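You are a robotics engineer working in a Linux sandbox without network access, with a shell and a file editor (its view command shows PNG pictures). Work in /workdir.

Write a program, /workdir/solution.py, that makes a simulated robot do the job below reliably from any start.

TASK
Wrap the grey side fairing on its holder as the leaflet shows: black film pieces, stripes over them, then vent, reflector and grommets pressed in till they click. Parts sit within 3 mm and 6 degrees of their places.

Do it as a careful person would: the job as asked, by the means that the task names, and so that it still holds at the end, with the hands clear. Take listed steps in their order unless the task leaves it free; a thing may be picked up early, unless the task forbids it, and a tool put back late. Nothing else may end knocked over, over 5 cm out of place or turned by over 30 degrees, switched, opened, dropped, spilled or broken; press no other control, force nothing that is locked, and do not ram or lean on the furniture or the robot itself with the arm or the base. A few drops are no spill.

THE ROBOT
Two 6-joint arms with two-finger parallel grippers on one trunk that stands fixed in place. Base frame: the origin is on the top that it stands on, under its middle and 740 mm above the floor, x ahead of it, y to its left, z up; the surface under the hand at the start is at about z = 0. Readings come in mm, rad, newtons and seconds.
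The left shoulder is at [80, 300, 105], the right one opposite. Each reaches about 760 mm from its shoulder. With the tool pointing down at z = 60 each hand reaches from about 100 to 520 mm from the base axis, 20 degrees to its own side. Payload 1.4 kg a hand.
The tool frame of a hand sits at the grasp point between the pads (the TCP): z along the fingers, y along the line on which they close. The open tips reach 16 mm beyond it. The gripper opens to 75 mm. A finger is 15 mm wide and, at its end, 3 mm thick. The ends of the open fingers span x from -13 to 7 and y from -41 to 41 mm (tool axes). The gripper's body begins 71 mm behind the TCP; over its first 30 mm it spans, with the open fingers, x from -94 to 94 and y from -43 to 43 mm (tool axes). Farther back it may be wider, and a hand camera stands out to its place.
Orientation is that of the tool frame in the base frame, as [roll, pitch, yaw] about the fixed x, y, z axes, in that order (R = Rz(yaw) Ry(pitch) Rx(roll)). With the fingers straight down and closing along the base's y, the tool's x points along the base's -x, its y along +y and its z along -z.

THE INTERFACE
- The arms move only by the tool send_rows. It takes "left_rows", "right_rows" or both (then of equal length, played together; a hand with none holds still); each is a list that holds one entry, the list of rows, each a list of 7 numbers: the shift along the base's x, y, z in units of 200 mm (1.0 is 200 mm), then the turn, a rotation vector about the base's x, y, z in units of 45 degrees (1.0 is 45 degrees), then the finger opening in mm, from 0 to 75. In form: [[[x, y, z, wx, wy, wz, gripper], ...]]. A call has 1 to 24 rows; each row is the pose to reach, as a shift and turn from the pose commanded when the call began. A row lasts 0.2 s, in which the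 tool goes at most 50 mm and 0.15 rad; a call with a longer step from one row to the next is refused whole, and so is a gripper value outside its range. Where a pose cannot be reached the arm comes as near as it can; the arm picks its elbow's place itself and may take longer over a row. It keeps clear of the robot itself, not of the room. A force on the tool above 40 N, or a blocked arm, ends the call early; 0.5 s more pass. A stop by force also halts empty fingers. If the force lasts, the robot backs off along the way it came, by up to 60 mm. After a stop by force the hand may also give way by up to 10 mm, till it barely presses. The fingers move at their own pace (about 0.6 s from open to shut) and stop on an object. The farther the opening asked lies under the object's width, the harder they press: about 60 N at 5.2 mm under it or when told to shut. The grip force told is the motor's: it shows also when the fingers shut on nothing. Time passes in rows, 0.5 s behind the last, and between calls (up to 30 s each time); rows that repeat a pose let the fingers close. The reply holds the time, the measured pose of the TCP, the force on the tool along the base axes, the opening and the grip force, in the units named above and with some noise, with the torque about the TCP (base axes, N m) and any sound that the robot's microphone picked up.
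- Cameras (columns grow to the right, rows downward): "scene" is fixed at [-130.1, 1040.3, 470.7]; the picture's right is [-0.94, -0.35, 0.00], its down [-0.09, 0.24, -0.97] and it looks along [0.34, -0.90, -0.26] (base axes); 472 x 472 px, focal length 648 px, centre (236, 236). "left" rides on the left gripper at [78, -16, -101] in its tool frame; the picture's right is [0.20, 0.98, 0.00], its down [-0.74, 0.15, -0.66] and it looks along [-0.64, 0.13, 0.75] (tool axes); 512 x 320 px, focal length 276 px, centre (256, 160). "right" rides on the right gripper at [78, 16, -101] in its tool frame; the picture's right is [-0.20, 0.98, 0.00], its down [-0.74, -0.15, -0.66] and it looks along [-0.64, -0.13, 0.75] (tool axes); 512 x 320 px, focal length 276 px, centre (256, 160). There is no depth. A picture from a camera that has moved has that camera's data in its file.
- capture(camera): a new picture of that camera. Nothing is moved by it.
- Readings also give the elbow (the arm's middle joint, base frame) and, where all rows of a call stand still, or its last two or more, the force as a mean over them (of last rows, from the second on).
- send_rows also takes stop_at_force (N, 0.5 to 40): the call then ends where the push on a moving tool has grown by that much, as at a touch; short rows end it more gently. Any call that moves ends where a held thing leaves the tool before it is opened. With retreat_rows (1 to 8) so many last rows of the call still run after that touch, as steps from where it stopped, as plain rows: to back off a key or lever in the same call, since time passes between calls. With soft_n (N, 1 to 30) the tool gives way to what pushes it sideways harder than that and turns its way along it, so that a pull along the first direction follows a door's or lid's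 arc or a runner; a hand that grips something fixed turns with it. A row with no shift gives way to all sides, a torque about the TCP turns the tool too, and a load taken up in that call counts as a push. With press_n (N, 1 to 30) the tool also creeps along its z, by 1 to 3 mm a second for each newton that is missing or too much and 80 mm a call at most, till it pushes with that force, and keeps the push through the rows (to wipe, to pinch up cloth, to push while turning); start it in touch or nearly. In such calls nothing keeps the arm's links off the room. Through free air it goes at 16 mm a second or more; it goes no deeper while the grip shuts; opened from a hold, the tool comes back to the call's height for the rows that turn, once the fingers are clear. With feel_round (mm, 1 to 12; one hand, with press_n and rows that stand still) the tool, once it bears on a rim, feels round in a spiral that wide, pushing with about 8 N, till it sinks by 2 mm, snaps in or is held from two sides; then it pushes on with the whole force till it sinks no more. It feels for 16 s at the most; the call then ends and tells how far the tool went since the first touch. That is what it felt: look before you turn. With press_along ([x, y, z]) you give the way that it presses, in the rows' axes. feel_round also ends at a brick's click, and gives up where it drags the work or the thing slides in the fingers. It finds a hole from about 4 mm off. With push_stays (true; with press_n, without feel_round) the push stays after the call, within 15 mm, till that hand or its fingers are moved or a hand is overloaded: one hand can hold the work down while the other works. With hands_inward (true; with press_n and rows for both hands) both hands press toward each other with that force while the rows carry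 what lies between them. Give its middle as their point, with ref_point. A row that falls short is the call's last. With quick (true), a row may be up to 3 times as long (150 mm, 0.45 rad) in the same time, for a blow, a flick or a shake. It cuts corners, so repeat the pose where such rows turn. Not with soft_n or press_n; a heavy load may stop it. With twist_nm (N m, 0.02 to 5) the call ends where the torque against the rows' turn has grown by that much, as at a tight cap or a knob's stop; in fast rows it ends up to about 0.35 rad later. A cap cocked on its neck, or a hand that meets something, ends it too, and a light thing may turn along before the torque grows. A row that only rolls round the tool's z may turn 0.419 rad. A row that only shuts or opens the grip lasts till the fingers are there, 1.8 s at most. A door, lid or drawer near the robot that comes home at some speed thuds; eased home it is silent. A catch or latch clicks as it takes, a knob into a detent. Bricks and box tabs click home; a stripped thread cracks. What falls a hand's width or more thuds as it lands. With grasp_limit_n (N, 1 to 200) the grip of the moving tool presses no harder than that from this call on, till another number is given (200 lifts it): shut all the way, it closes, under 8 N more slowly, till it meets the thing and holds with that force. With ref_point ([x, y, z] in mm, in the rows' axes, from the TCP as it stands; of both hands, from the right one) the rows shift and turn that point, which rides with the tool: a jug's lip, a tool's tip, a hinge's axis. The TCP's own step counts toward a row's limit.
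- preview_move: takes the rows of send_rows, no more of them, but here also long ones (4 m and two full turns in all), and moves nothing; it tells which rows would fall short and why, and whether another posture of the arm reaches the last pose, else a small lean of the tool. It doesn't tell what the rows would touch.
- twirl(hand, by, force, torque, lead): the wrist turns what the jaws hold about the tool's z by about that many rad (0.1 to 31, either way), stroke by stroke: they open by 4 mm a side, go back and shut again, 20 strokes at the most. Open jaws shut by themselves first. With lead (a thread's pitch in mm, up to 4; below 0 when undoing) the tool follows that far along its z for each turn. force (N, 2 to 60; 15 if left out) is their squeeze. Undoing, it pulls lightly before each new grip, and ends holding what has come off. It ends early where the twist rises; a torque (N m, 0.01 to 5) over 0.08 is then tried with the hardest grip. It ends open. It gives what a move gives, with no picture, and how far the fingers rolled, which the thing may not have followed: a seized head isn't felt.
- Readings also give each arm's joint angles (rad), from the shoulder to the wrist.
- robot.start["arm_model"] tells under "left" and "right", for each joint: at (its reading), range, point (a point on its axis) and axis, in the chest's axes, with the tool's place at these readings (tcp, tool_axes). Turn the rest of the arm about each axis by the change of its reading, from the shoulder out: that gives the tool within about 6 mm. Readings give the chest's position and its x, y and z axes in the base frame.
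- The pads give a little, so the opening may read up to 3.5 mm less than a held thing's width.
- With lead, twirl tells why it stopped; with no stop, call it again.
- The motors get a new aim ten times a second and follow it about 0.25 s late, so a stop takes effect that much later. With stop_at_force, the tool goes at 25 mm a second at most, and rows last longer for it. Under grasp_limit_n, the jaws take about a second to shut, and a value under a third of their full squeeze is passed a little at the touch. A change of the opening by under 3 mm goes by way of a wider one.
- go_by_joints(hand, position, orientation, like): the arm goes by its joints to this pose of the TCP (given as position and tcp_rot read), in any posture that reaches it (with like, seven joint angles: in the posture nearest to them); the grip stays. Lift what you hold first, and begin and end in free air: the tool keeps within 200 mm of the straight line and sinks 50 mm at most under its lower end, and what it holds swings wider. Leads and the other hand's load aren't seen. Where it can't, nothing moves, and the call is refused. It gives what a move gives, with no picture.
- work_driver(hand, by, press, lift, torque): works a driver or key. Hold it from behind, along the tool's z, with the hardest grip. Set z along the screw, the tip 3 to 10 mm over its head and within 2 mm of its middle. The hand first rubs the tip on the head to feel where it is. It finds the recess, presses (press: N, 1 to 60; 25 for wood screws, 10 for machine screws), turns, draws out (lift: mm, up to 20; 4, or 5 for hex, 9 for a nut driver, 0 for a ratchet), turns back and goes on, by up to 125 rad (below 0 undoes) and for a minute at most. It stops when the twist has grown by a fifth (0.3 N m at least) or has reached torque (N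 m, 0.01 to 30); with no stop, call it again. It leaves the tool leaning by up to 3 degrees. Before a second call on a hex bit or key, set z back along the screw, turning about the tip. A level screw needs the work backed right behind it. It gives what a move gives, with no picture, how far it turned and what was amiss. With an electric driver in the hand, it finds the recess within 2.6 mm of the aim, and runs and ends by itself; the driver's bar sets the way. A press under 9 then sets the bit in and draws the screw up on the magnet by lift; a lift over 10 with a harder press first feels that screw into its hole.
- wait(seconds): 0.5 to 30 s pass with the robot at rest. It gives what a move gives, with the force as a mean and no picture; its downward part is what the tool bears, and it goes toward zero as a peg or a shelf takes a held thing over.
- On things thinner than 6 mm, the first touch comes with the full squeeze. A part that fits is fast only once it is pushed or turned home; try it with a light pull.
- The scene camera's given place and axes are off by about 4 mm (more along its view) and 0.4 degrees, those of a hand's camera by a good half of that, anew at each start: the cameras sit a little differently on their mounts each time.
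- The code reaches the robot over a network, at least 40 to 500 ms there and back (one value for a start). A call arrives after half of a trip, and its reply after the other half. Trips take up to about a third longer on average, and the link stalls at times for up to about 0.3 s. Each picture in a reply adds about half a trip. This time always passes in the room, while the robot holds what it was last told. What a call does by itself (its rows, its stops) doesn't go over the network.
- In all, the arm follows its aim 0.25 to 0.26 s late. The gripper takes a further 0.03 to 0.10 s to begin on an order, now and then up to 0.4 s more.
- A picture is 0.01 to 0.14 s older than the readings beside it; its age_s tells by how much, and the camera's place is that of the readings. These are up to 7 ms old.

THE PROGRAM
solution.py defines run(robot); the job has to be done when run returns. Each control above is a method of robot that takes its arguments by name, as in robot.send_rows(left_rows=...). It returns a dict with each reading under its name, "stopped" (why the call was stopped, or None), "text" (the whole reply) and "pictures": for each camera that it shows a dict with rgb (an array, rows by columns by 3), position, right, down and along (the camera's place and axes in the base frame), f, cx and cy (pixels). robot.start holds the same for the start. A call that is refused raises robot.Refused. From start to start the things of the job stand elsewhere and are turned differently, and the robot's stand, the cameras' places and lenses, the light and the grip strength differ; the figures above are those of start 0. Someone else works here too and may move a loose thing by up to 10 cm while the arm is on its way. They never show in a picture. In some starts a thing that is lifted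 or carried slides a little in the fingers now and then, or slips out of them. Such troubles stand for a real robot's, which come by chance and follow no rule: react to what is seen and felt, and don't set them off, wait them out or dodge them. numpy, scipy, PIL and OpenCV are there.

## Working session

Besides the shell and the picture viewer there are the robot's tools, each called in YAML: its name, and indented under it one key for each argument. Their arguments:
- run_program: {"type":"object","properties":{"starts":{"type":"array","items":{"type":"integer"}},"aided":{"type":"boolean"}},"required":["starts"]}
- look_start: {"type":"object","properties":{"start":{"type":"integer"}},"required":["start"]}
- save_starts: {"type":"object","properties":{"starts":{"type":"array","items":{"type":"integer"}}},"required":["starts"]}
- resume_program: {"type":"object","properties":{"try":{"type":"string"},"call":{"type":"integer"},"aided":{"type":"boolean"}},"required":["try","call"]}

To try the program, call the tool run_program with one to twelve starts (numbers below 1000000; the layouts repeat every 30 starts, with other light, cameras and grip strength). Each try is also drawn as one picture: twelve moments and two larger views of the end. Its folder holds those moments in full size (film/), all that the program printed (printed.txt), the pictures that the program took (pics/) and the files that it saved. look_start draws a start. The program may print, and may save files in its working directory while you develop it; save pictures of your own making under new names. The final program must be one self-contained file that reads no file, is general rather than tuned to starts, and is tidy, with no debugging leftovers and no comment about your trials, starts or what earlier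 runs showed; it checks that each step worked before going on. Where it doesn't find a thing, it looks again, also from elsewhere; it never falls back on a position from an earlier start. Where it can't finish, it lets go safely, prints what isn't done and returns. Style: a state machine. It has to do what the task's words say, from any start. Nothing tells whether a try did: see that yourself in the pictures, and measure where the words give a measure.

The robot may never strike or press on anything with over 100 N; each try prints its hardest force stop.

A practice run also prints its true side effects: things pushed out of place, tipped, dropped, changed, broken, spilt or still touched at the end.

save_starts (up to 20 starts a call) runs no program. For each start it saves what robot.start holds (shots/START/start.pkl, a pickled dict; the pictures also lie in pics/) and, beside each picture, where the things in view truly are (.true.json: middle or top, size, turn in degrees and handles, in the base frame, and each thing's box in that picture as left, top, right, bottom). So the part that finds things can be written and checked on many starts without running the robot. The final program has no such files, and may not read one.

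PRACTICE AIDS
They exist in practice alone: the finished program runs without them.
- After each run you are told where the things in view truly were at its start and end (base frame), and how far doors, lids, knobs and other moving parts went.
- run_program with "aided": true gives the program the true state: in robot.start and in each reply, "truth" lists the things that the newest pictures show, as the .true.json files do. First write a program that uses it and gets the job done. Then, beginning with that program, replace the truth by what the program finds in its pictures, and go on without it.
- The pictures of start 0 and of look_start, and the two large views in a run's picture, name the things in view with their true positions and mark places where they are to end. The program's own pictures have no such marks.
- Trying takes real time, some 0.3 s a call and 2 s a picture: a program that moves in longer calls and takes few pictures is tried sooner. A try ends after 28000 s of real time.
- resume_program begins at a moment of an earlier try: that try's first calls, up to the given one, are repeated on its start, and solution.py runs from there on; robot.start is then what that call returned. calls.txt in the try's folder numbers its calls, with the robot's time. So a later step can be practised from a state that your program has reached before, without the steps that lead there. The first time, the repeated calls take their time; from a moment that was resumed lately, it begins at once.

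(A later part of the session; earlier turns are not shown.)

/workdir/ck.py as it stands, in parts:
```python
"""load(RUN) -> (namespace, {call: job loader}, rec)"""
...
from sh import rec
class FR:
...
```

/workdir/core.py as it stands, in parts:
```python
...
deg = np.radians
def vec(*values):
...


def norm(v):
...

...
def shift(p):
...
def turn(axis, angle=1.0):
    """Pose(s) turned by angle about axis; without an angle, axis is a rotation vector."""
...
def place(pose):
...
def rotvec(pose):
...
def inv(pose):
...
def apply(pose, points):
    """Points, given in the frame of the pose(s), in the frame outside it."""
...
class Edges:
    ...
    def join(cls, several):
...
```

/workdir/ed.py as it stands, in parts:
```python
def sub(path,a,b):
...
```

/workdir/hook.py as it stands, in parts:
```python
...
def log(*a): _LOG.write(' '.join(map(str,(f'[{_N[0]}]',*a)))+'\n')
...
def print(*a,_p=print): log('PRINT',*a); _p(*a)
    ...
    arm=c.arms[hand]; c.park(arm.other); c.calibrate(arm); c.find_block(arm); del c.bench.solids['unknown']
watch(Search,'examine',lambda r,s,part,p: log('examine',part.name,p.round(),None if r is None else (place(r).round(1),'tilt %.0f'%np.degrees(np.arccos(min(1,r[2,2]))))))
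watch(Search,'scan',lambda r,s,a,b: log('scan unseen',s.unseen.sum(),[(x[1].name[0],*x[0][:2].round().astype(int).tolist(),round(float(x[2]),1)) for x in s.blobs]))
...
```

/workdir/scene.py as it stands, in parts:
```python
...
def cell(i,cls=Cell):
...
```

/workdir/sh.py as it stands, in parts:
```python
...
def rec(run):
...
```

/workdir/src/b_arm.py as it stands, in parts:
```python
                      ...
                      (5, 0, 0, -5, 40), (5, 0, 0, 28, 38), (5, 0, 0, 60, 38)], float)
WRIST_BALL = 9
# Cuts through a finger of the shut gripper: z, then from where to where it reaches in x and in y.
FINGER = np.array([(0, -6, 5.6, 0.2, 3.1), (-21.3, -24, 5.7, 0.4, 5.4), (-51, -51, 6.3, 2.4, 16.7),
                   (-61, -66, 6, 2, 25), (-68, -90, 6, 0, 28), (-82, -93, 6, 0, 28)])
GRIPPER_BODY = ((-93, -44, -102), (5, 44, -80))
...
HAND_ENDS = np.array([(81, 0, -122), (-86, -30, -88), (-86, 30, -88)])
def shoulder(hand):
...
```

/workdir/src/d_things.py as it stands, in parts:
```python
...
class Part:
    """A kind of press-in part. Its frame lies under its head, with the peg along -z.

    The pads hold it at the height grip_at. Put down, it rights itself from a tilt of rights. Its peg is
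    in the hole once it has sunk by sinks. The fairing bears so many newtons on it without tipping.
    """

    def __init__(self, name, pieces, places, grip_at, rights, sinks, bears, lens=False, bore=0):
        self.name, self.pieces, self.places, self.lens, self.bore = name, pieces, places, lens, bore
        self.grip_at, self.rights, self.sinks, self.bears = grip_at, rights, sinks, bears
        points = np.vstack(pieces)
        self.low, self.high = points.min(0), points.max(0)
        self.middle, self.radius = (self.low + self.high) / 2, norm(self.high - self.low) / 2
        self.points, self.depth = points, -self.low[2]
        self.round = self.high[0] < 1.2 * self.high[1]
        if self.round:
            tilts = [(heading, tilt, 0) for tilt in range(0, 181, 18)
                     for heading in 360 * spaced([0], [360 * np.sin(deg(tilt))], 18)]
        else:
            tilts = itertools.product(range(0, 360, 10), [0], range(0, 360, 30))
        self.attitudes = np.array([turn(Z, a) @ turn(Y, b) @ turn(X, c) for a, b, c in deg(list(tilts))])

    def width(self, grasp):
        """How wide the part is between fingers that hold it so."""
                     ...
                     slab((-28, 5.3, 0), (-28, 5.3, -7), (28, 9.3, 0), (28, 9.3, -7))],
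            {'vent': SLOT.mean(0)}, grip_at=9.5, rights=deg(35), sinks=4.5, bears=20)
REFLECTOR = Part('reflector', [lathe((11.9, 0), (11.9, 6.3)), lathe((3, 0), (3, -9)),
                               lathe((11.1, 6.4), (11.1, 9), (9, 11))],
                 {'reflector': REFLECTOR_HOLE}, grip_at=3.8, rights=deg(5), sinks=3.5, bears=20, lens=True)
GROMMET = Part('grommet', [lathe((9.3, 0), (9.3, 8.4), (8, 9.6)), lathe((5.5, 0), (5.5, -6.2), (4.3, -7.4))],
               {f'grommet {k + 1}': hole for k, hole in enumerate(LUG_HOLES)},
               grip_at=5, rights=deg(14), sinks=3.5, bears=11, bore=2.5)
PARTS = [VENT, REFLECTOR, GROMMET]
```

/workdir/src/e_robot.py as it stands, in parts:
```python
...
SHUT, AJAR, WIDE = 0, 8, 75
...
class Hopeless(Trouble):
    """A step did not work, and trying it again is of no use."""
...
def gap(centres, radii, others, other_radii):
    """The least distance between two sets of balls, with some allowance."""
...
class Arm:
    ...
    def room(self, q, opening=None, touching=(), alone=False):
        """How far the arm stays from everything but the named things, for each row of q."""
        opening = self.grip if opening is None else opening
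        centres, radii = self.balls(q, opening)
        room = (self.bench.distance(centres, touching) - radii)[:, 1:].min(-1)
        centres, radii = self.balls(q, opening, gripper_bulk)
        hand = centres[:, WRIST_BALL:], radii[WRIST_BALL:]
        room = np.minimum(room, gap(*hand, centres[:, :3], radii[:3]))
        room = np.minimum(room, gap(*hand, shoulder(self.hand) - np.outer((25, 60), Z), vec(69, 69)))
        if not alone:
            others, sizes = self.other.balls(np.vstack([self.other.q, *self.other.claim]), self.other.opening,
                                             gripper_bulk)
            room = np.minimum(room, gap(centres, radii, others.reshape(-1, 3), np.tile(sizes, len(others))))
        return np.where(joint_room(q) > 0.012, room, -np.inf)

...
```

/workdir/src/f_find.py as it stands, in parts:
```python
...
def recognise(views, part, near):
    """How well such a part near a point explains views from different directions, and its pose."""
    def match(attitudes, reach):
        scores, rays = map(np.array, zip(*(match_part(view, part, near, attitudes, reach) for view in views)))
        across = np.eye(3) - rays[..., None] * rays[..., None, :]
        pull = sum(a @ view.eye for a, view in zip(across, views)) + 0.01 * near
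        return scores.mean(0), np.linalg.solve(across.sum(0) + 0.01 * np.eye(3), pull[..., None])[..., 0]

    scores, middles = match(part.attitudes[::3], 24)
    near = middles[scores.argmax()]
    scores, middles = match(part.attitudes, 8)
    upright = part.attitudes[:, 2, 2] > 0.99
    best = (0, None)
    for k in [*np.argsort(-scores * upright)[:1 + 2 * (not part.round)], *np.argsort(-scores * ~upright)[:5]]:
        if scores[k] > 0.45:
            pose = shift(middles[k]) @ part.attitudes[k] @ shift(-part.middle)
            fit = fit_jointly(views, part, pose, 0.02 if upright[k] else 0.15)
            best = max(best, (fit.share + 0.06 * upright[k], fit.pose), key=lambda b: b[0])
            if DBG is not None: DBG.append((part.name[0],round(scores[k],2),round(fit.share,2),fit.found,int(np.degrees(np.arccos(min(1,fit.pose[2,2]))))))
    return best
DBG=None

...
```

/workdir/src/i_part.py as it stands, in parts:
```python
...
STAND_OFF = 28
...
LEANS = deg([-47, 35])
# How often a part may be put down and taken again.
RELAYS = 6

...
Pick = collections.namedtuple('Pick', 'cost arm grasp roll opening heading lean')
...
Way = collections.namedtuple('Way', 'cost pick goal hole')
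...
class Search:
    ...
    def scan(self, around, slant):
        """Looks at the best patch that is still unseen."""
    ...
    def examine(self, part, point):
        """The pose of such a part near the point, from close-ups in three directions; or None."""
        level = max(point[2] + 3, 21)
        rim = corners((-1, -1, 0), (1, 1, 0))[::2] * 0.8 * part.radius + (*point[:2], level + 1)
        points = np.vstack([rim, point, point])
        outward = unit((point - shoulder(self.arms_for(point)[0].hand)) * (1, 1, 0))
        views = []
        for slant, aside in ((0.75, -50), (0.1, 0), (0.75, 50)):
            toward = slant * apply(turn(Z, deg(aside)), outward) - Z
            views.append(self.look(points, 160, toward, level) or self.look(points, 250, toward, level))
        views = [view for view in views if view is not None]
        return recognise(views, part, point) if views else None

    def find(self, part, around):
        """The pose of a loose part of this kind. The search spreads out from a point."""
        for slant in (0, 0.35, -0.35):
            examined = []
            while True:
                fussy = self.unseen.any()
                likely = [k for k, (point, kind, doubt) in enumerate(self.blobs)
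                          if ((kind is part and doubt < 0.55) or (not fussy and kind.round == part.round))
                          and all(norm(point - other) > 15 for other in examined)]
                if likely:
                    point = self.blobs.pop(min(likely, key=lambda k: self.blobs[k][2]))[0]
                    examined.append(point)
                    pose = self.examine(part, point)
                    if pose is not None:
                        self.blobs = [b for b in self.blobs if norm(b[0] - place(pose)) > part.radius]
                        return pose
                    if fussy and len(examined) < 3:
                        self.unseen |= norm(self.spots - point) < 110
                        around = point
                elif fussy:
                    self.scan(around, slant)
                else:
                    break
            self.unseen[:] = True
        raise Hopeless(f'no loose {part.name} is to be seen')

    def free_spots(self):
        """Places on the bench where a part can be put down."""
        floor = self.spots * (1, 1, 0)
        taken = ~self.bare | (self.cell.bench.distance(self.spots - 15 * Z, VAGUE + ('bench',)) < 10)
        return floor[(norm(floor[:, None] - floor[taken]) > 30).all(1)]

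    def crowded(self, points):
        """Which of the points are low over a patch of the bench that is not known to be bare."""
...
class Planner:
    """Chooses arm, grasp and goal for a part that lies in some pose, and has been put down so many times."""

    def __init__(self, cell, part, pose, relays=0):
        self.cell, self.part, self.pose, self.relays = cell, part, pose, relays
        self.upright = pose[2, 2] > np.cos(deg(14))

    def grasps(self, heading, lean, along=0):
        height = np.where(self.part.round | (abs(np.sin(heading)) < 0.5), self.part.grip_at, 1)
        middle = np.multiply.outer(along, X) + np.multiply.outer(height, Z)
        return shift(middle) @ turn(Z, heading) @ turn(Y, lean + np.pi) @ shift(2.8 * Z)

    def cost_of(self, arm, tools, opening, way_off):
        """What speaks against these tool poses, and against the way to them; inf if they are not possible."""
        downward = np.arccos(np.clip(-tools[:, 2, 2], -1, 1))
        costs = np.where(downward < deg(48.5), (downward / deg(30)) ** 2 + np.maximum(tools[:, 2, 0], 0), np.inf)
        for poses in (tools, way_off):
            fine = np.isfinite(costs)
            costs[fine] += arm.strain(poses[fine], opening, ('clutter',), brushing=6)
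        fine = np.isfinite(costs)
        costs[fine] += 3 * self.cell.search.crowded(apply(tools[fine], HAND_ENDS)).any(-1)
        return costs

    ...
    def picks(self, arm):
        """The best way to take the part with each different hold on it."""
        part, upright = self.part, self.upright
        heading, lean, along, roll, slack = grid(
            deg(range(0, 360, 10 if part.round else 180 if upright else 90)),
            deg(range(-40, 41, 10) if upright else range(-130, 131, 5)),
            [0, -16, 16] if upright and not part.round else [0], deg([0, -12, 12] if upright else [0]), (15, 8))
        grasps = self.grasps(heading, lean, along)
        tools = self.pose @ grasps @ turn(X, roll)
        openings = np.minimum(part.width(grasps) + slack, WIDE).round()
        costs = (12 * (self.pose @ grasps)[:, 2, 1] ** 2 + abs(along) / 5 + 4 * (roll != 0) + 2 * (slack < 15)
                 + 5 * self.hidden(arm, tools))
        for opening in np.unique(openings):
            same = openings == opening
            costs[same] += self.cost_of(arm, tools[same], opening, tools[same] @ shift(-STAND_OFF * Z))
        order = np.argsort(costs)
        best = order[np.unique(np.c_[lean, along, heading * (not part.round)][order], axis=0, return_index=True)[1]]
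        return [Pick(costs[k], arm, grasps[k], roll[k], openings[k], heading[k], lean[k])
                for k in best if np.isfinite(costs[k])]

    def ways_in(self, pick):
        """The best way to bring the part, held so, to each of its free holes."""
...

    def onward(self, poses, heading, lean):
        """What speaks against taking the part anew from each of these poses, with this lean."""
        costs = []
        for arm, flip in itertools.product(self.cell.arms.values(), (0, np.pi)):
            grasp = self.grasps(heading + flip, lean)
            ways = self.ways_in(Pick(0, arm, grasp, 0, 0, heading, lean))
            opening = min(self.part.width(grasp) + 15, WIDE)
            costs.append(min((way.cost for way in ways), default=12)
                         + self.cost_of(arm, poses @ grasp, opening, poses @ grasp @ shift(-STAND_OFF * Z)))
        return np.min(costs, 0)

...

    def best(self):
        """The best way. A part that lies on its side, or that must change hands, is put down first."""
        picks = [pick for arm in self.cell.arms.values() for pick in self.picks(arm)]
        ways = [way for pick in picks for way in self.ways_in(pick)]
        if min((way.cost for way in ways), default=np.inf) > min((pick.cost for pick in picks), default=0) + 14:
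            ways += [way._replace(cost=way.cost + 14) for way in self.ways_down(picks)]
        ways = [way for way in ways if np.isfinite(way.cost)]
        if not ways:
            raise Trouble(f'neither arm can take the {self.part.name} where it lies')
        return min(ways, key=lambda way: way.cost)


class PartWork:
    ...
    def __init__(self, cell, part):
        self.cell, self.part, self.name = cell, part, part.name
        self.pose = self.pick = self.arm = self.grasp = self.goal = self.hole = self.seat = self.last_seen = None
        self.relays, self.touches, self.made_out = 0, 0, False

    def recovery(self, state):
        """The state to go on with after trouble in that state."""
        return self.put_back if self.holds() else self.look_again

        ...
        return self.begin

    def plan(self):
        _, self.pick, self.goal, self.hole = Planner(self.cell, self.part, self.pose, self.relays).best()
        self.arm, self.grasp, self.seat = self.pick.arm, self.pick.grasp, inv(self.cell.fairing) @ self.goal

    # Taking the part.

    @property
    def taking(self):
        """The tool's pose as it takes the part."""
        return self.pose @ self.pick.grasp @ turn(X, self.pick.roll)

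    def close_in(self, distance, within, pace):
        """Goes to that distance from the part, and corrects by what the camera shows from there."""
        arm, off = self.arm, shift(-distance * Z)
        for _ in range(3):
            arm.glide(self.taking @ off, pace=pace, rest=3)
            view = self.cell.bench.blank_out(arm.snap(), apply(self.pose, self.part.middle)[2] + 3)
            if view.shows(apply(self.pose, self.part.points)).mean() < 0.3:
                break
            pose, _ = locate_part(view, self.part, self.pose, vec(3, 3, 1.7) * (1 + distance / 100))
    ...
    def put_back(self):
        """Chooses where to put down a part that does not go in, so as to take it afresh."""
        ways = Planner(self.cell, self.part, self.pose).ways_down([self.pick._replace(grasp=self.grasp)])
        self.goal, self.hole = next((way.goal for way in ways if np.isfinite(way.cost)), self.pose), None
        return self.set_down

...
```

```bash
cd /workdir && python3 - <<'E'
from ed import *
sub('src/f_find.py','''    """How well such a part near a point explains views from different directions, and its pose."""''','''    """How well such a part near a point explains views from different directions, and its pose or None."""''')
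sub('src/f_find.py','''    best = (0, None)
    for k in''','''    best = (0.55, 0, None)
    for k in''')
sub('src/f_find.py','''            best = max(best, (fit.share + 0.06 * upright[k], fit.pose), key=lambda b: b[0])
            if DBG is not None: DBG.append((part.name[0],round(scores[k],2),round(fit.share,2),fit.found,int(np.degrees(np.arccos(min(1,fit.pose[2,2]))))))
    return best
DBG=None''','''            best = max(best, (fit.share + 0.06 * upright[k], fit.share + scores[k], fit.pose), key=lambda b: b[0])
    return best[1:]''')
p='src/d_things.py'
sub(p,'''    The pads hold it at the height grip_at. Put down, it rights itself from a tilt of rights. Its peg is
    in the hole once it has sunk by sinks. The fairing bears so many newtons on it without tipping.''','''    The pads hold it at the height grip_at. rests lists the tilts in which it stays on the bench, each with
    the greatest tilt from which it settles there. Its peg is in the hole once it has sunk by sinks. The
    fairing bears so many newtons on it without tipping.''')
sub(p,'grip_at, rights, sinks, bears, lens','grip_at, rests, sinks, bears, lens')
sub(p,'self.grip_at, self.rights, self.sinks, self.bears = grip_at, rights, sinks, bears','self.grip_at, self.rests, self.sinks, self.bears = grip_at, deg([*rests, (180, 360)]), sinks, bears')
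sub(p,"grip_at=9.5, rights=deg(35), sinks=4.5, bears=20)","grip_at=9.5, rests=[(0, 35), (59, 75), (114, 135)], sinks=4.5, bears=20)")
sub(p,"grip_at=3.8, rights=deg(5), sinks=3.5, bears=20, lens=True)","grip_at=3.8, rests=[(0, 6), (45, 60), (90, 106)],\n                 sinks=3.5, bears=20, lens=True)")
sub(p,"grip_at=5, rights=deg(14), sinks=3.5","grip_at=5, rests=[(0, 14), (63, 66), (90, 110)], sinks=3.5")
p='src/e_robot.py'
sub(p,'''        room = np.minimum(room, gap(*hand, shoulder(self.hand) - np.outer((25, 60), Z), vec(69, 69)))''','''        room = np.minimum(room, gap(*hand, shoulder(self.hand) + FOOT_BALLS[:, :3], FOOT_BALLS[:, 3]))''')
sub('src/b_arm.py','''WRIST_BALL = 9
''','''WRIST_BALL = 9
# Balls round an arm's foot, from its shoulder.
FOOT_BALLS = np.array([(0, 0, -25, 69), (0, 0, -60, 69), (0, 40, -55, 62), (0, -40, -55, 62)], float)
''')
p='src/i_part.py'
sub(p,'''        """The pose of such a part near the point, from close-ups in three directions; or None."""''','''        """The kind and pose of what lies near the point and is shaped like the part, from three close-ups."""''')
sub(p,'''        return recognise(views, part, point) if views else None
''','''        matches = [(*recognise(views, kind, point), kind) for kind in PARTS if views and kind.round == part.round]
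        _, pose, kind = max([(0, None, None), *matches], key=lambda match: match[0])
        return kind, pose
''')
s=open(p).read()
a=s.index('    def find(self, part, around):'); b=s.index('    def free_spots(self):')
s=s[:a]+'''    def find(self, part, around):
        """The pose of a loose part of this kind. The search spreads out from a point."""
        for slant in (0, 0.35, -0.35):
            examined, missed = [], []
            while True:
                thorough = not self.unseen.any()
                likely = [k for k, (point, kind, doubt) in enumerate(self.blobs)
                          if kind.round == part.round and all(norm(point - other) > 15 for other in examined)
                          and (thorough or (doubt < 0.55 and (kind is part or any(norm(point - m) < 125 for m in missed))))]
                if likely:
                    point = self.blobs.pop(min(likely, key=lambda k: self.blobs[k][2] + (self.blobs[k][1] is not part)))[0]
                    examined.append(point)
                    kind, pose = self.examine(part, point)
                    if kind is not None:
                        self.blobs = [b for b in self.blobs if norm(b[0] - place(pose)) > kind.radius]
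                        if kind is part:
                            return pose
                        self.blobs.append((point, kind, 0))
                    elif not thorough and len(missed) < 2:
                        self.unseen |= norm(self.spots - point) < 110
                        around = point
                        missed.append(point)
                elif thorough:
                    break
                else:
                    self.scan(around, slant)
            self.unseen[:] = True
        raise Hopeless(f'no loose {part.name} is to be seen')

'''+s[b:]
a=s.index('    def onward(self, poses'); b=s.index('    def best(self):')
s=s[:a]+'''    def righted(self, lean):
        """The most upright of its rests that the part can be put down to from such a hold, and its tilt then."""
        least = abs(lean - np.clip(lean, *LEANS))
        rest = int(np.argmax(least < self.part.rests[:, 1]))
        return rest, np.sign(lean) * max(least, self.part.rests[rest, 0])

    def resting(self, places, tilt, heading):
        """The part's poses on these places of the bench, tilted as by a hand that holds it with that heading."""
        attitude = turn(Y, -tilt) @ turn(Z, -heading)
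        return places @ shift(-apply(attitude, self.part.points)[:, 2].min() * Z) @ attitude

    def onward(self, places, tilt, heading):
        """What speaks against taking the part anew from each of these places, where it rests so."""
        poses, costs = self.resting(places, tilt, heading), []
        for arm, flip, slant in itertools.product(self.cell.arms.values(), (1, -1), deg([-42, -20, 0, 33])):
            way_round, lean = (heading if tilt else 0) + np.pi * (flip < 0), flip * tilt + slant
            grasp = self.grasps(way_round, lean)
            ways = self.ways_in(Pick(0, arm, grasp, 0, 0, way_round, lean))
            tools, opening = poses @ grasp, min(self.part.width(grasp) + 15, WIDE)
            costs.append(min([RELAY_COST * (1 + self.righted(lean)[0]), *(way.cost for way in ways)])
                         + self.cost_of(arm, tools, opening, tools @ shift(-STAND_OFF * Z)))
        return np.min(costs, 0)

    def ways_down(self, picks):
        """The best way to put the part down from each hold: more upright if that can be, else better turned."""
        part, spots = self.part, self.cell.search.free_spots()
        if not len(spots):
            return
        chosen = [np.argsort(norm(spots - wanted))[:40:5] for wanted in (place(self.pose), vec(240, 0, 0))]
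        places = (shift(spots[np.unique(chosen)])[:, None] @ turn(Z, deg(np.arange(0, 360, 30)))).reshape(-1, 4, 4)
        onward = functools.lru_cache(None)(functools.partial(self.onward, places))
        present = np.argmin(abs(part.rests[:, 0] - np.arccos(np.clip(self.pose[2, 2], -1, 1))))
        for pick in picks:
            rest, tilt = self.righted(pick.lean)
            settled = np.sign(tilt) * part.rests[rest, 0]
            goals = self.resting(places, tilt, pick.heading)
            tools = goals @ pick.grasp
            costs = (self.cost_of(pick.arm, tools, pick.opening, shift(STAND_OFF * Z) @ tools)
                     + onward(settled, 0 if part.round else pick.heading) + 15 * abs(tilt - settled)
                     + 4 * self.relays * (rest >= present) + norm(place(goals) - place(self.pose)) / 300)
            yield Way(pick.cost + RELAY_COST + costs.min(), pick, goals[costs.argmin()], None)

'''+s[b:]
open(p,'w').write(s)
sub(p,'''        if min((way.cost for way in ways), default=np.inf) > min((pick.cost for pick in picks), default=0) + 14:
            ways += [way._replace(cost=way.cost + 14) for way in self.ways_down(picks)]''','''        if picks and all(way.cost > min(pick.cost for pick in picks) + RELAY_COST for way in ways):
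            ways += self.ways_down(picks)''')
sub(p,'''# How often a part may be put down and taken again.
RELAYS = 6''','''# How often a part may be put down and taken again, and what speaks against each time.
RELAYS, RELAY_COST = 7, 14''')
sub(p,'''    """Chooses arm, grasp and goal for a part that lies in some pose, and has been put down so many times."""

    def __init__(self, cell, part, pose, relays=0):
        self.cell, self.part, self.pose, self.relays = cell, part, pose, relays''','''    """Chooses arm, grasp and goal for a part that lies in some pose, and has been put down so many times.

    It keeps away from the shunned tool poses, in which something has gone wrong.
    """

    def __init__(self, cell, part, pose, relays=0, shunned=()):
        self.cell, self.part, self.pose, self.relays, self.shunned = cell, part, pose, relays, shunned''')
sub(p,'''opening, ('clutter',), brushing=6)
        fine = np.isfinite(costs)
        costs[fine] += 3 * self.cell.search.crowded(apply(tools[fine], HAND_ENDS)).any(-1)
''','''opening, ('clutter',), brushing=9)
        fine = np.isfinite(costs)
        costs[fine] += 3 * self.cell.search.crowded(apply(tools[fine], HAND_ENDS)).any(-1)
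        for tool in self.shunned:
            costs += 5 * (norm(place(tools) - place(tool)) < 60) * (norm(rotvec(tools @ inv(tool))) < deg(35))
''')
sub(p,'''            deg(range(0, 360, 10 if part.round else 180 if upright else 90)),
            deg(range(-40, 41, 10) if upright else range(-130, 131, 5)),
            [0, -16, 16] if upright and not part.round else [0], deg([0, -12, 12] if upright else [0]), (15, 8))
''','''            deg(range(0, 360, 10 if part.round else 90)), deg(range(-40, 41, 10) if upright else range(-180, 180, 5)),
            [0, -16, 16] if upright and not part.round else [0], deg([0, -6, 6, -12, 12] if upright else [0]), (15, 8))
        along = along * (abs(np.sin(heading)) < 0.5)
''')
sub(p,"4 * (roll != 0) + 2 * (slack < 15)","abs(roll) / deg(3) + 2 * (slack < 15)")
sub(p,'''        self.relays, self.touches, self.made_out = 0, 0, False

    def recovery(self, state):
        """The state to go on with after trouble in that state."""
''','''        self.relays, self.touches, self.made_out, self.shunned = 0, 0, False, []

    def recovery(self, state):
        """The state to go on with after trouble in that state."""
        if self.arm is not None:
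            self.shunned.append(self.arm.tool)
''')
sub(p,'''    def plan(self):
        _, self.pick, self.goal, self.hole = Planner(self.cell, self.part, self.pose, self.relays).best()''','''    @property
    def planner(self):
        return Planner(self.cell, self.part, self.pose, self.relays, self.shunned)

    def plan(self):
        _, self.pick, self.goal, self.hole = self.planner.best()''')
sub(p,"Planner(self.cell, self.part, self.pose).ways_down([self.pick._replace(grasp=self.grasp)])","self.planner.ways_down([self.pick._replace(grasp=self.grasp)])")
sub('hook.py',"log('examine',part.name,p.round(),None if r is None else (place(r).round(1),'tilt %.0f'%np.degrees(np.arccos(min(1,r[2,2])))))","log('examine',part.name,p.round(),None if r[0] is None else (r[0].name,place(r[1]).round(1),'tilt %.0f'%np.degrees(np.arccos(np.clip(r[1][2,2],-1,1)))))")
E
python3 build.py; cat t_plie.py t_pplan.py; for s in 8 4; do W=170 ./lg.sh 062_start$s 90 | grep -E "touch tips|Trouble|probe|plan|in_hand|snap" | head -75; done
```

```text
from t_pplan import *
def chain(c,part,pose):
    out=''
    for k in range(4):
        t=time.time()
        try: w=Planner(c,part,pose).best()
        except Trouble: return out+'FAIL'
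        tilt=np.degrees(np.arccos(min(w.goal[2,2],1)))
        out+='%s c%.0f/%.0f l%.0f'%(w.pick.arm.hand[0],w.pick.cost,w.cost,np.degrees(w.pick.lean))
        if w.hole: return out+' IN'
        out+=' t%.0f %s %.0fs> '%(tilt,place(w.goal)[:2].round().astype(int),time.time()-t)
        pose=w.goal if tilt>np.degrees(part.rights) else shift(place(w.goal)*(1,1,0)+part.depth*Z)@turn(Z,np.arctan2(w.goal[1,0],w.goal[0,0]))
    return out+'LOOP'
for i,part,p,tilt,hs in ((8,GROMMET,(286,-414),90,range(0,360,90)),(4,REFLECTOR,(281,158),45,(0,)),(26,VENT,(433,-16),113,(90,270))):
    c=cell(i); c.search.bare[:]=True; home(c)
    for h in hs:
        A=turn(Z,deg(h))@turn(Y if part.round else X,deg(tilt)); pose=shift(vec(*p,-apply(A,part.points)[:,2].min()))@A
        print(i,part.name,h,chain(c,part,pose),flush=True)
import ck,core
core.PartWork.insert=core.PartWork.take_out=core.PartWork.touch
for r,k in (('061_start21',211),('061_start24',125),('061_start1',272)):
    J=ck.job(r,k); w=J.work; w.pose[2,3]-=1; print(r,J.cell.search.bare.sum(),chain(J.cell,w.part,w.pose))
"""plans and viewpoints for all parts at their true places (upright assumed)"""
from scene import *
import sys,time
def home(c):
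    for a in c.arms.values(): a.q=a.solve(frame(vec(330,380*SIDE[a.hand],210),-X,vec(.55,.15*SIDE[a.hand],-.82)))
def views(c,part,point):
    out=''
    def look(points,distance,toward,level=21):
        for arm in c.search.arms_for(points.mean(0)):
            t=arm.viewpoint(points,distance,toward,WIDE)
            if t is not None: got.append('%d%s'%(np.degrees(np.arccos(unit(place(t@arm.mount)-point)[2])),'f'*(distance>200))); return 1
    got=[]; c.search.look=look
    import core; core.recognise=lambda *a:None
    c.search.examine(part,point); return '/'.join(got)
if __name__=='__main__':
  for i in map(int,sys.argv[1:] or range(30)):
    c=cell(i); out=[]; c.search.bare[:]=True
    for part in PARTS:
        for t in [t for t in c.things if part.name in t['name']]:
            home(c); w=PartWork(c,part); w.pose=shift(t['centre'])@turn(Z,deg(t['yaw']))@shift(-part.middle); v=views(c,part,vec(*t['centre'][:2],11))
            try: w.plan()
            except Trouble: out.append(f"{part.name[0]}FAIL{vec(*t['centre']).round()}"); continue
            out.append(part.name[0]+w.arm.hand[0]+('-RELAY' if w.hole is None else '')+(' c%.0f l%.0f'%(w.pick.cost,np.degrees(w.pick.lean)) if w.pick.cost>1.5 else '')+('r' if w.pick.roll else '')+(' '+v if v.count('/')<2 or 'f' in v else ''))
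            a=w.arm
            try: a.q=a.route(a.solve(w.taking@shift(-28*Z)),w.pick.opening)[-1]; a.route(a.solve(shift(33*Z)@w.goal@w.grasp),20)
            except Trouble: out[-1]+=' NOWAY'
            if w.hole: c.done[w.hole]=0
    print(i,'|'.join(out),flush=True)
[98] plan reflector left reflector cost 0.4 lean -20 roll 0 op 39 pick z [ 0.32 -0.05 -0.95] x [-0.93  0.19 -0.33] place z [-0.06 -0.34 -0.94] x [ 0.16  0.93 -0.34] [ 317
[111] in_hand True tips [ 1.2 -0.7  0.8] turn [-0.  0.  0.] opening 23.0
[113] in_hand True tips [ 1.2 -0.5  0.8] turn [0. 0. 0.] opening 23.0
[116] in_hand True tips [ 1.3 -0.1  0.8] turn [0. 0. 0.] opening 23.0
[116] touch tips [ 0.3 -0.1  1.7] at [2.8 5.2 9. ] goal [ 0.3 -1.4 -0.9]
[116] STATE probe reflector t 213.5
[117] probe [0. 0.] -> [ 1.09 -1.08  9.02] turn [ 0.04 -0.37  0.03] F [ 1.2 -1.7  5.2] 
[118] probe [-0.93  0.43] -> [0.19 1.44 8.88] turn [ 0.29 -0.64  0.03] F [ 1.2 -0.8  4.4] 
[119] probe [-1.21 -0.64] -> [-0.25 -0.87  8.98] turn [ 0.29 -0.64 -0.14] F [ 0.2 -0.1  5.5] 
[120] probe [-1.81  0.51] -> [0.06 1.16 9.03] turn [ 0.42 -0.93 -0.06] F [ 0.9 -1.9  4.4] 
[121] probe [-2.73 -0.26] -> [0.74 1.16 8.64] turn [ 0.69 -0.96 -0.2 ] F [0.6 1.2 2.5] 
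[122] probe [-3.63 -0.72] -> [-2.34  0.13  8.92] turn [ 0.01 -0.12  0.33] F [ 0.4 -1.9  3.8] 
[123] probe [-3.29 -2.27] -> [-0.64 -1.24  9.05] turn [ 0.39 -0.67 -0.11] F [ 2.1 -1.5  5.9] 
[124] probe [-0.14 -0.87] -> [ 2.11 -0.11  9.04] turn [ 0.57 -0.83 -0.03] F [ 1.7 -0.1  3.7] 
[125] probe [-3.68  0.67] -> [-2.01  2.01  8.98] turn [ 0.42 -0.94  0.11] F [ 1.2 -1.4  3.8] 
[126] probe [-1.48 -3.53] -> [ 0.31 -3.51  8.92] turn [ 0.69 -0.99 -0.2 ] F [ 0.7 -0.8  4.6] 
[127] probe [-2.9  -0.13] -> [-2.02 -0.43  9.03] turn [ 0.24 -0.63  0.01] F [ 1.3 -2.4  5.4] 
[128] probe [1.01 1.24] -> [3.25 2.62 9.01] turn [ 0.62 -0.85  0.1 ] F [ 1.  -0.8  3.8] 
[131] in_hand True tips [ 0.1 -0.2  1.6] turn [0. 0. 0.] opening 23.0
[131] touch tips [ 0.1 -0.2  1.7] at [ 0.3 -5.1  9. ] goal [ 0.9 -1.3 -0.8]
[131] STATE probe reflector t 250.9
[132] probe [0. 0.] -> [3.   0.86 9.14] turn [ 0.45 -1.18  0.11] F [ 1.1 -1.5  3.9] 
[133] probe [-1.2  -0.34] -> [0.13 1.73 9.07] turn [ 0.28 -0.84  0.24] F [ 0.7 -1.1  3.8] 
[134] probe [-1.25 -1.54] -> [ 0.65 -1.26  9.18] turn [ 0.52 -0.78  0.02] F [ 0.9 -1.1  4.6] 
[135] probe [-2.01 -0.73] -> [-0.01  0.18  9.03] turn [ 0.4  -0.81  0.15] F [ 1.  -1.5  4.2] 
[136] probe [-3.21 -1.3 ] -> [-2.   -0.65  9.26] turn [ 0.45 -0.83  0.17] F [ 0.6 -1.1  3.3] 
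[137] probe [-3.01  0.26] -> [-1.49  0.94  8.87] turn [ 0.4  -0.82  0.27] F [ 1.2 -1.9  3.7] 
[138] probe [-0.01 -0.72] -> [ 1.7  -1.1   8.93] turn [ 0.55 -0.89  0.32] F [ 1.1 -1.   3.7] 
[139] probe [-2.09 -1.78] -> [-1.29 -1.14  9.16] turn [ 0.09 -0.54  0.13] F [ 0.8 -0.4  3.2] 
[140] probe [0.22 0.07] -> [2.52 0.64 9.06] turn [ 0.81 -1.08 -0.25] F [ 1.3 -1.9  2.8] 
[141] probe [-0.68  0.02] -> [1.19 0.37 8.94] turn [ 0.28 -0.84  0.12] F [ 0.9 -0.4  3.6] 
[142] probe [-2.26 -2.93] -> [-0.62 -2.7   9.22] turn [ 0.45 -0.87  0.17] F [ 1.4 -1.1  3.2] 
[143] probe [-2.72  2.15] -> [-1.08  1.79  8.99] turn [ 0.36 -0.9  -0.12] F [-0.6 -1.2  4.3] 
[143] PRINT Trouble: the reflector does not find its hole
[154] plan reflector right reflector cost 0.0 lean 0 roll 0 op 39 pick z [-0. -0. -1.] x [ 0.98 -0.18 -0.  ] place z [ 0. -0. -1.] x [-0.35  0.94 -0.  ] [ 317. -118.   42
[165] in_hand True tips [ 0.7 -0.3  1.2] turn [-0. -0. -0.] opening 22.5
[168] in_hand True tips [ 0.7 -0.3  1.2] turn [-0. -0. -0.] opening 22.5
[171] in_hand True tips [ 0.7 -0.2  1.2] turn [-0. -0. -0.] opening 22.5
[171] touch tips [ 0.3 -0.1  0.6] at [-1.6 -4.4  9. ] goal [ 1.7 -0.5 -0.8]
[171] STATE probe reflector t 339.2
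[172] probe [0. 0.] -> [ 1.61 -0.6   8.92] turn [-0.78 -0.18 -0.05] F [ 1.2 -0.2  6.7] 
[173] probe [-1.15  0.24] -> [-0.86 -0.48  1.29] turn [-0.4   0.17 -0.06] F [0.4 0.8 1. ] 
[174]   ! send_rows ['right_rows'] heard: snap
[174] push -10.0 force [1.6 0.3 9.2] part-goal [-1.46  0.64 -0.39] op 22.5 snap
[183] plan grommet right grommet 2 cost 0.0 lean 0 roll 0 op 33 pick z [ 0.  0. -1.] x [-0.98 -0.19 -0.  ] place z [-0.  0. -1.] x [ 0.18 -0.98 -0.  ] [ 325. -212.   24.]
[194] in_hand True tips [1.8 0.2 2. ] turn [-0. -0. -0.] opening 16.8
[196] in_hand True tips [1.7 0.1 2. ] turn [-0. -0. -0.] opening 16.8
[199] in_hand True tips [1.9 0.4 2.1] turn [-0. -0. -0.] opening 16.8
[199] touch tips [2.2 0.4 1.6] at [-2.1  5.6  7.4] goal [ 1.1 -0.9  0.6]
[199] STATE probe grommet t 382.0
[200] probe [0. 0.] -> [-2.35  0.59  3.55] turn [ 0.06  0.08 -0.38] F [ 1.1 -0.6  1.2] 
[201]   ! send_rows ['right_rows'] heard: snap
[201] push -5.5 force [0.8 0.8 2.3] part-goal [-2.47  1.56 -0.34] op 16.8 snap
[237] plan grommet right grommet 3 cost 0.0 lean 0 roll 0 op 33 pick z [-0.   -0.01 -1.  ] x [ 0.51  0.86 -0.01] place z [ 0.  0. -1.] x [-1.   -0.01 -0.  ] [246. -38.  2
[246] in_hand True tips [0.2 0.6 0.8] turn [-0.  0. -0.] opening 17.2
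[248] in_hand True tips [0.3 0.5 0.8] turn [-0.  0. -0.] opening 17.2
[251] in_hand True tips [0.3 0.5 0.8] turn [-0.  0. -0.] opening 17.2
[251] touch tips [0.3 0.5 0.9] at [ 3.6 -1.9  7.4] goal [ 0.2  1.4 -0.9]
[251] STATE probe grommet t 496.3
[252]   ! send_rows ['right_rows'] heard: snap
[252] probe [0. 0.] -> [-0.77 -0.62  0.22] turn [-0.11 -0.21  0.19] F [-0.6  1.6  0.5] snap
[297] plan grommet right grommet 1 cost 9.7 lean -30 roll -12 op 27 pick z [ 0.49  0.19 -0.85] x [-0.87  0.03 -0.5 ] place z [ 0.5   0.   -0.87] x [-0.87 -0.01 -0.5 ] [ 3
[308] in_hand True tips [0.7 0.1 1.6] turn [-0. -0.  0.] opening 16.8
[311] in_hand True tips [0.7 0.1 1.6] turn [-0. -0.  0.] opening 16.8
[314] in_hand True tips [0.7 0.  1.8] turn [-0. -0.  0.] opening 16.8
[314] touch tips [ 1.4 -0.   1.3] at [-0.6  6.2  7.4] goal [ 0.7 -1.2 -1.1]
[314] STATE probe grommet t 631.2
[315] probe [0. 0.] -> [ 3.15 -0.6   7.4 ] turn [ 0.05 -0.39  0.16] F [-1.2 -0.2  6.6] 
[316] probe [-1.26  0.24] -> [ 0.52 -1.01  7.39] turn [ 0.06 -0.69  0.27] F [-0.6 -0.5  5.8] 
[317] probe [-1.97  1.15] -> [-1.3   0.96  2.39] turn [ 0.17 -0.3   0.05] F [-0.8 -0.2  2.4] 
[326]   ! send_rows ['right_rows'] heard: snap
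[91] probe [0. 2.] -> [0.47 3.13 9.  ] turn [ 0.77 -1.08 -0.26] F [-1.8  1.3  3. ] 
[93] probe [ 0. -2.] -> [-2.41 -0.53  9.13] turn [ 0.77 -0.92 -0.14] F [-1.   1.7  3.4] 
[96] in_hand True tips [ 1.  -0.4  5.1] turn [ 0. -0. -1.] opening 14.6
[96] touch tips [-0.1 -0.6  6.5] at [-5.9 -7.4  7.3] goal [ 1.1 -1.4 -0.6]
[98] probe [0. 0.] -> [0.99 1.29 1.19] turn [ 0.82 -0.9  -0.04] F [ 0.3  1.2 -0.3] 
[99]   ! send_rows ['left_rows'] heard: snap
[99] push -10.0 force [1.4 0.5 8.4] part-goal [-0.07  0.68 -1.4 ] op 14.6 snap
[108] plan reflector right reflector cost 0.3 lean 10 roll 0 op 39 pick z [ 0.17 -0.01 -0.99] x [ 0.98 -0.05  0.17] place z [-0.01 -0.17 -0.98] x [-0.03 -0.98  0.17] [323
[121] in_hand True tips [ 2.6 -0.1 -0.7] turn [-0. -0. -0.] opening 22.9
[123] in_hand True tips [ 2.8 -0.2 -0.9] turn [-0.  0. -0.] opening 22.9
[126] in_hand False tips [ 2.8 -0.2 -0.9] turn [-0.  0. -0.] opening 22.9
[126] touch tips [ 0.9  0.3 -5.2] at [ 2.  -5.2  9. ] goal [ 1.1 -0.5  0.2]
[126] STATE probe reflector t 241.1
[127] probe [0. 0.] -> [-0.27  1.85  8.33] turn [0.59 0.26 0.34] F [1.2 1.2 5.8] 
[128] probe [ 0.11 -1.24] -> [-1.16 -0.96  8.2 ] turn [0.33 0.37 0.24] F [0.1 0.  5.5] 
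[129] probe [ 1.07 -0.55] -> [0.45 0.42 8.14] turn [0.37 0.2  0.2 ] F [0.  1.1 5.9] 
[130] probe [ 1.59 -1.72] -> [ 0.95 -1.02  6.09] turn [0.21 0.49 0.05] F [1.4 2.3 4.8] 
[131] probe [-0.88 -0.21] -> [-2.07  1.57  8.23] turn [0.61 0.2  0.12] F [2.  2.1 7.4] 
[132] probe [ 2.84 -0.64] -> [ 3.23 -0.08  8.19] turn [0.59 0.49 0.11] F [0.9 0.9 5. ] 
[133] probe [-0.65 -0.9 ] -> [-2.15 -1.08  7.99] turn [0.73 0.38 0.19] F [0.9 0.5 6. ] 
[134] probe [2.31 0.53] -> [1.92 1.48 7.82] turn [ 0.43  0.37 -0.03] F [1.  2.3 7.1] 
[135] probe [-0.36 -0.16] -> [-0.19  1.18  8.01] turn [0.32 0.37 0.01] F [-0.4 -0.5  4.9] 
[136] probe [ 0.32 -2.94] -> [-0.22 -2.07  6.12] turn [0.22 0.26 0.06] F [1.6 1.6 4.8] 
[137] probe [-0.6  -0.91] -> [-1.39  0.78  8.11] turn [ 0.28  0.38 -0.17] F [0.  0.8 5.4] 
[138] probe [ 2.56 -2.72] -> [ 0.79 -1.88  6.13] turn [0.21 0.26 0.34] F [1.5 2.  5.8] 
[141] in_hand False tips [ 0.9  0.3 -5.2] turn [-0.  0. -0.] opening 22.9
[141] touch tips [ 0.8  0.3 -5.3] at [-0.   5.4  9. ] goal [ 1.8 -0.9 -0.1]
[141] STATE probe reflector t 278.7
[142] probe [0. 0.] -> [-0.42 -0.73  6.42] turn [0.33 0.08 0.12] F [1.2 1.2 6.5] 
[143] probe [0.67 0.79] -> [-0.28  1.01  8.58] turn [0.26 0.3  0.11] F [1.  3.  6.2] 
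[144] probe [1.48 0.09] -> [0.98 0.3  6.25] turn [ 0.09 -0.04 -0.02] F [0.7 1.4 6.1] 
[145] probe [ 1.49 -1.53] -> [ 0.11 -1.3   6.46] turn [ 0.39 -0.15  0.14] F [2.4 4.4 7.4] 
[146] probe [-1.16 -0.11] -> [-2.06  1.65  8.72] turn [0.38 0.08 0.02] F [1.2 3.6 8. ] 
[147] probe [-1.13 -1.27] -> [-2.51 -1.57  8.63] turn [ 0.39 -0.03  0.25] F [1.  1.3 7.1] 
[148] probe [ 3.07 -1.35] -> [ 1.36 -0.64  6.37] turn [ 0.61  0.37 -0.18] F [-0.3  1.8  5.2] 
[149] probe [2.33 1.51] -> [0.16 2.12 8.58] turn [0.7  0.87 0.05] F [0.2 1.6 6.6] 
[150] probe [ 0.16 -0.54] -> [-0.45 -0.3   8.57] turn [0.6  0.31 0.28] F [0.6 0.8 5.5] 
[151] probe [3.24 1.08] -> [2.52 2.31 8.49] turn [0.53 0.3  0.1 ] F [0.5 2.8 6.7] 
[152] probe [-0.96 -0.74] -> [-2.05 -0.37  8.47] turn [ 0.75  0.31 -0.05] F [0.8 2.  6.8] 
[153] probe [ 2.06 -3.09] -> [ 1.37 -2.78  8.78] turn [ 0.11  0.25 -0.14] F [1.9 2.3 8.1] 
[153] PRINT Trouble: the reflector does not find its hole
[166] plan reflector right reflector cost 0.1 lean -10 roll 0 op 39 pick z [ 0.12  0.11 -0.99] x [-0.74 -0.66 -0.16] place z [ 0.02  0.17 -0.98] x [-0.12 -0.98 -0.17] [32
[180] in_hand True tips [-0.   0.1 -0.3] turn [-0.  0. -0.] opening 22.7
[182] in_hand False tips [-0.   0.1 -0.3] turn [-0.  0. -0.] opening 22.7
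[185] in_hand False tips [-0.   0.1 -0.3] turn [-0.  0. -0.] opening 22.7
[185] touch tips [ 1.9  1.3 -3. ] at [-5.1  1.4  9. ] goal [-1.5 -0.5 -0.2]
[185] STATE probe reflector t 371.4
[186] probe [0. 0.] -> [ 1.07 -1.03  8.57] turn [ 0.15 -0.34 -0.24] F [1.  1.4 7.9] 
[187] probe [-0.93  0.41] -> [0.61 0.13 8.74] turn [ 0.13 -0.5  -0.21] F [1.5 0.7 8.1] 
[188] probe [-1.87  0.36] -> [-1.31  0.37  4.19] turn [ 0.15 -0.34  0.04] F [1.  0.8 3.6] 
[196]   ! send_rows ['right_rows'] heard: snap
[206] plan grommet right grommet 2 cost 1.4 lean 10 roll 0 op 34 pick z [ 0.01  0.17 -0.99] x [0.03 0.98 0.17] place z [-0.01 -0.17 -0.98] x [-0.03 -0.98  0.17] [ 328. -1
[220] in_hand True tips [0.2 3.2 2.3] turn [0. 0. 0.] opening 17.8
[223] in_hand True tips [0.1 3.2 2.3] turn [ 0. -0.  0.] opening 17.8
[226] in_hand False tips [0.1 3.2 2.3] turn [ 0. -0.  0.] opening 17.8
[226] touch tips [-0.2  1.9 -0.9] at [6.2 1.6 7.4] goal [-0.7 -2.8  0.5]
[226] STATE probe grommet t 445.3
[227] probe [0. 0.] -> [-1.63  0.02  6.8 ] turn [-0.25  0.59 -0.22] F [0.2 2.  7.5] 
[228] probe [ 1.15 -0.01] -> [ 0.6  -1.68  6.86] turn [-0.47  0.37 -0.14] F [-0.1  1.1  6.3] 
[229] probe [1.11 1.17] -> [-0.19  0.34  6.91] turn [-0.25  0.36 -0.02] F [0.7 1.1 6.1] 
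[230] probe [1.89 1.23] -> [1.38 0.5  6.83] turn [-0.07  0.31  0.09] F [0.4 1.7 6.7] 
[231] probe [0.74 2.73] -> [0.08 1.71 6.9 ] turn [-0.36  0.16  0.06] F [1.2 1.1 7.2] 
[232] probe [-0.3  -0.65] -> [-1.45 -1.06  6.91] turn [-0.19  0.6  -0.16] F [0.9 1.1 7. ] 
[233] probe [ 2.88 -0.33] -> [ 2.79 -0.09  6.92] turn [-0.13  0.2  -0.16] F [1.1 1.2 7.3] 
[234] probe [ 1.07 -0.2 ] -> [0.07 0.21 6.9 ] turn [-0.36  0.19 -0.28] F [0.1 0.9 6.2] 
[235] probe [-0.76  2.02] -> [-2.95  2.69  7.03] turn [-0.19  0.45 -0.12] F [0.8 1.4 6.7] 
[236] probe [-0.18  1.24] -> [-0.47  0.13  6.81] turn [-0.25  0.3  -0.03] F [0.6 1.3 7. ] 
[237] probe [ 0.41 -2.21] -> [-0.36 -2.58  6.79] turn [-0.36  0.19 -0.05] F [0.9 2.2 9. ] 
[238] probe [ 2.85 -1.18] -> [ 2.41 -0.93  6.95] turn [ 0.15  0.39 -0.13] F [0.5 2.8 7.4] 
[241] in_hand True tips [-0.   1.8 -0.8] turn [ 0. -0.  0.] opening 17.8
[241] touch tips [-0.1  1.6 -1.2] at [-5.8 -0.1  7.4] goal [-0.7 -2.8  0.5]
[241] STATE probe grommet t 480.5
[242] probe [0. 0.] -> [0.39 1.79 7.13] turn [ 0.37 -0.04 -0.08] F [-1.9 -1.2  5.3] 
[243] probe [-0.16 -1.22] -> [-0.37 -1.8   7.42] turn [-0.14  0.32  0.03] F [1.4 2.  7.4] 
[244] probe [-0.01 -0.2 ] -> [-0.15 -0.12  6.84] turn [-0.2  -0.1  -0.04] F [-0.9  0.1  6.4] 
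```

```bash
cd /workdir && python3 - <<'E'
import ck,numpy as np
def show(run,calls,key):
    R=ck.rec(run)
    for n in calls:
        o=R[n][2]; T=o.get('truth') or []
        h=np.array([o.get('left_position',[0,0,0]),o.get('right_position',[0,0,0])])
        t=[t for t in T if key in t['name'] and 150<t['centre'][0]<420 and t['centre'][2]>20]
        print(n,[(x['centre'],x['tilt']) for x in t],[x['centre'] for x in T if 'grey side' in x['name']])
show('062_start8',[111,113,115,117,118,119,122,125,126,128,132,136,174,177],'reflector')
show('062_start4',[220,223,225,227,228,230,235,242,244],'grommet')
E
python3 mx.py -c 4 -s 1 -z 128,120,256,200 062_start8:111,113,116,131 062_start4:220,223,226,241
```

```text
111 [] [[317.0, -90.0, 27.0]]
113 [([317.0, -117.0, 75.0], 3)] [[317.0, -90.0, 27.0]]
115 [([324.0, -119.0, 52.0], 3)] [[317.0, -90.0, 27.0]]
117 [([317.0, -118.0, 52.0], 3)] [[317.0, -90.0, 27.0]]
118 [([318.0, -118.0, 52.0], 2)] [[317.0, -90.0, 27.0]]
119 [([317.0, -117.0, 52.0], 3)] [[317.0, -90.0, 27.0]]
122 [([317.0, -116.0, 52.0], 3)] [[317.0, -90.0, 27.0]]
125 [([318.0, -116.0, 52.0], 2)] [[317.0, -90.0, 27.0]]
126 [([315.0, -117.0, 52.0], 2)] [[317.0, -90.0, 27.0]]
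128 [([320.0, -120.0, 52.0], 2)] [[317.0, -90.0, 27.0]]
132 [([317.0, -121.0, 52.0], 2)] [[317.0, -90.0, 27.0]]
136 [([315.0, -116.0, 52.0], 2)] [[317.0, -90.0, 27.0]]
174 [([320.0, -118.0, 43.0], 0)] [[317.0, -90.0, 27.0]]
177 [([319.0, -117.0, 43.0], 0)] [[317.0, -90.0, 27.0]]
220 [] [[317.0, -42.0, 27.0]]
223 [([318.0, -165.0, 61.0], 2)] [[317.0, -42.0, 27.0]]
225 [([324.0, -160.0, 33.0], 1)] [[317.0, -42.0, 27.0]]
227 [([330.0, -158.0, 32.0], 1)] [[317.0, -42.0, 28.0]]
228 [([329.0, -158.0, 32.0], 1)] [[317.0, -42.0, 27.0]]
230 [([328.0, -159.0, 32.0], 0)] [[317.0, -42.0, 27.0]]
235 [([332.0, -161.0, 32.0], 1)] [[317.0, -42.0, 27.0]]
242 [([328.0, -160.0, 32.0], 0)] [[317.0, -42.0, 27.0]]
244 [([329.0, -158.0, 32.0], 1)] [[317.0, -42.0, 27.0]]
```

View /workdir/v/m.png

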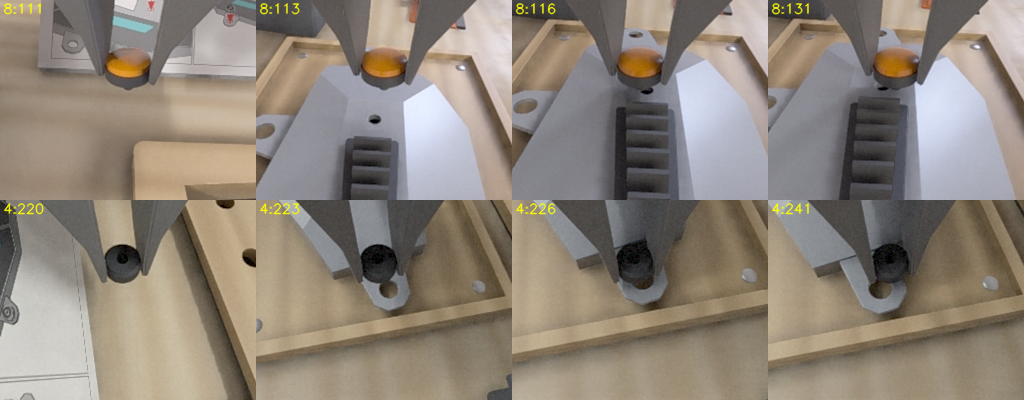

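```bash
cd /workdir && python3 - <<'E'
import re,glob
for d in sorted(glob.glob('runs/062_start*')):
    out=[];cur=None
    for l in open(d+'/log.txt'):
        m=re.search(r'STATE probe (\w+)',l)
        if m: cur=[m.group(1)[0],0,None]; out.append(cur)
        elif 'STATE' in l: 
            if cur is not None and 'push_home' not in l: cur[2]='X'
            cur=None
        elif cur is not None and '] probe' in l:
            cur[1]+=1; v=re.search(r'-> \[([^\]]+)\]',l).group(1).split(); cur[2]=tuple(round(float(x),1) for x in v)
    print(d[14:],' '.join(f'{a}{b}{c}' for a,b,c in out))
E
```

```text
1 r4(1.1, -2.1, 4.6) g1(1.4, -0.7, 1.7) g1(0.8, 0.2, 0.4)
16 r12X r2(-1.7, -1.6, 1.8) g2(-1.0, -1.2, 1.4) g3(1.4, 1.4, 0.6) g1(0.2, 0.1, 0.2)
18 r2(-1.1, -0.5, 3.1) g1(-0.1, 1.6, 1.4) g1(0.7, 0.4, 1.5) g1(0.6, 0.9, 1.0)
2 
21 r6(-1.1, -2.4, 2.8) g12X g2(-1.4, -0.6, 1.4) g2(-0.1, 1.4, 0.9) g2(1.0, 0.3, 1.5)
23 r7(0.7, -1.5, 0.5) g10(0.4, -3.0, 1.0) g1(-0.5, -0.3, 1.2)
24 r1(0.3, 0.0, 0.9) g12(-0.1, -3.0, 1.3) g1(0.9, -0.9, 1.2) g2(-0.2, 1.1, 1.2)
26 
27 r4(-2.3, 0.5, 1.8) g1(0.8, 1.5, 0.7)
29 
4 r12X r12X r3(-1.3, 0.4, 4.2) g12X g12X g12X g12X g10(1.9, 3.1, 0.9) g1(-0.5, -0.1, 0.1) g2(0.1, 0.2, 2.2)
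8 r12X r12X r2(-0.9, -0.5, 1.3) g1(-2.4, 0.6, 3.5) g1(-0.8, -0.6, 0.2) g3(-1.3, 1.0, 2.4)
```

```bash
cd /workdir && grep -l feel_round src_0*/*.py runs/0[3-6]*/solution.py 2>/dev/null | awk -F/ '{print $1"/"substr($2,1,3)}' | sort | uniq -c; grep -n -B12 -A12 feel_round src_058/i_part.py | head -80; grep -h -i -E "felt|feel|spiral|sank" runs/05[6-9]*/log.txt runs/06[01]*/log.txt | cut -c1-260 | head -30
```

```text
      8 runs/032
      1 src_032/i_p
```

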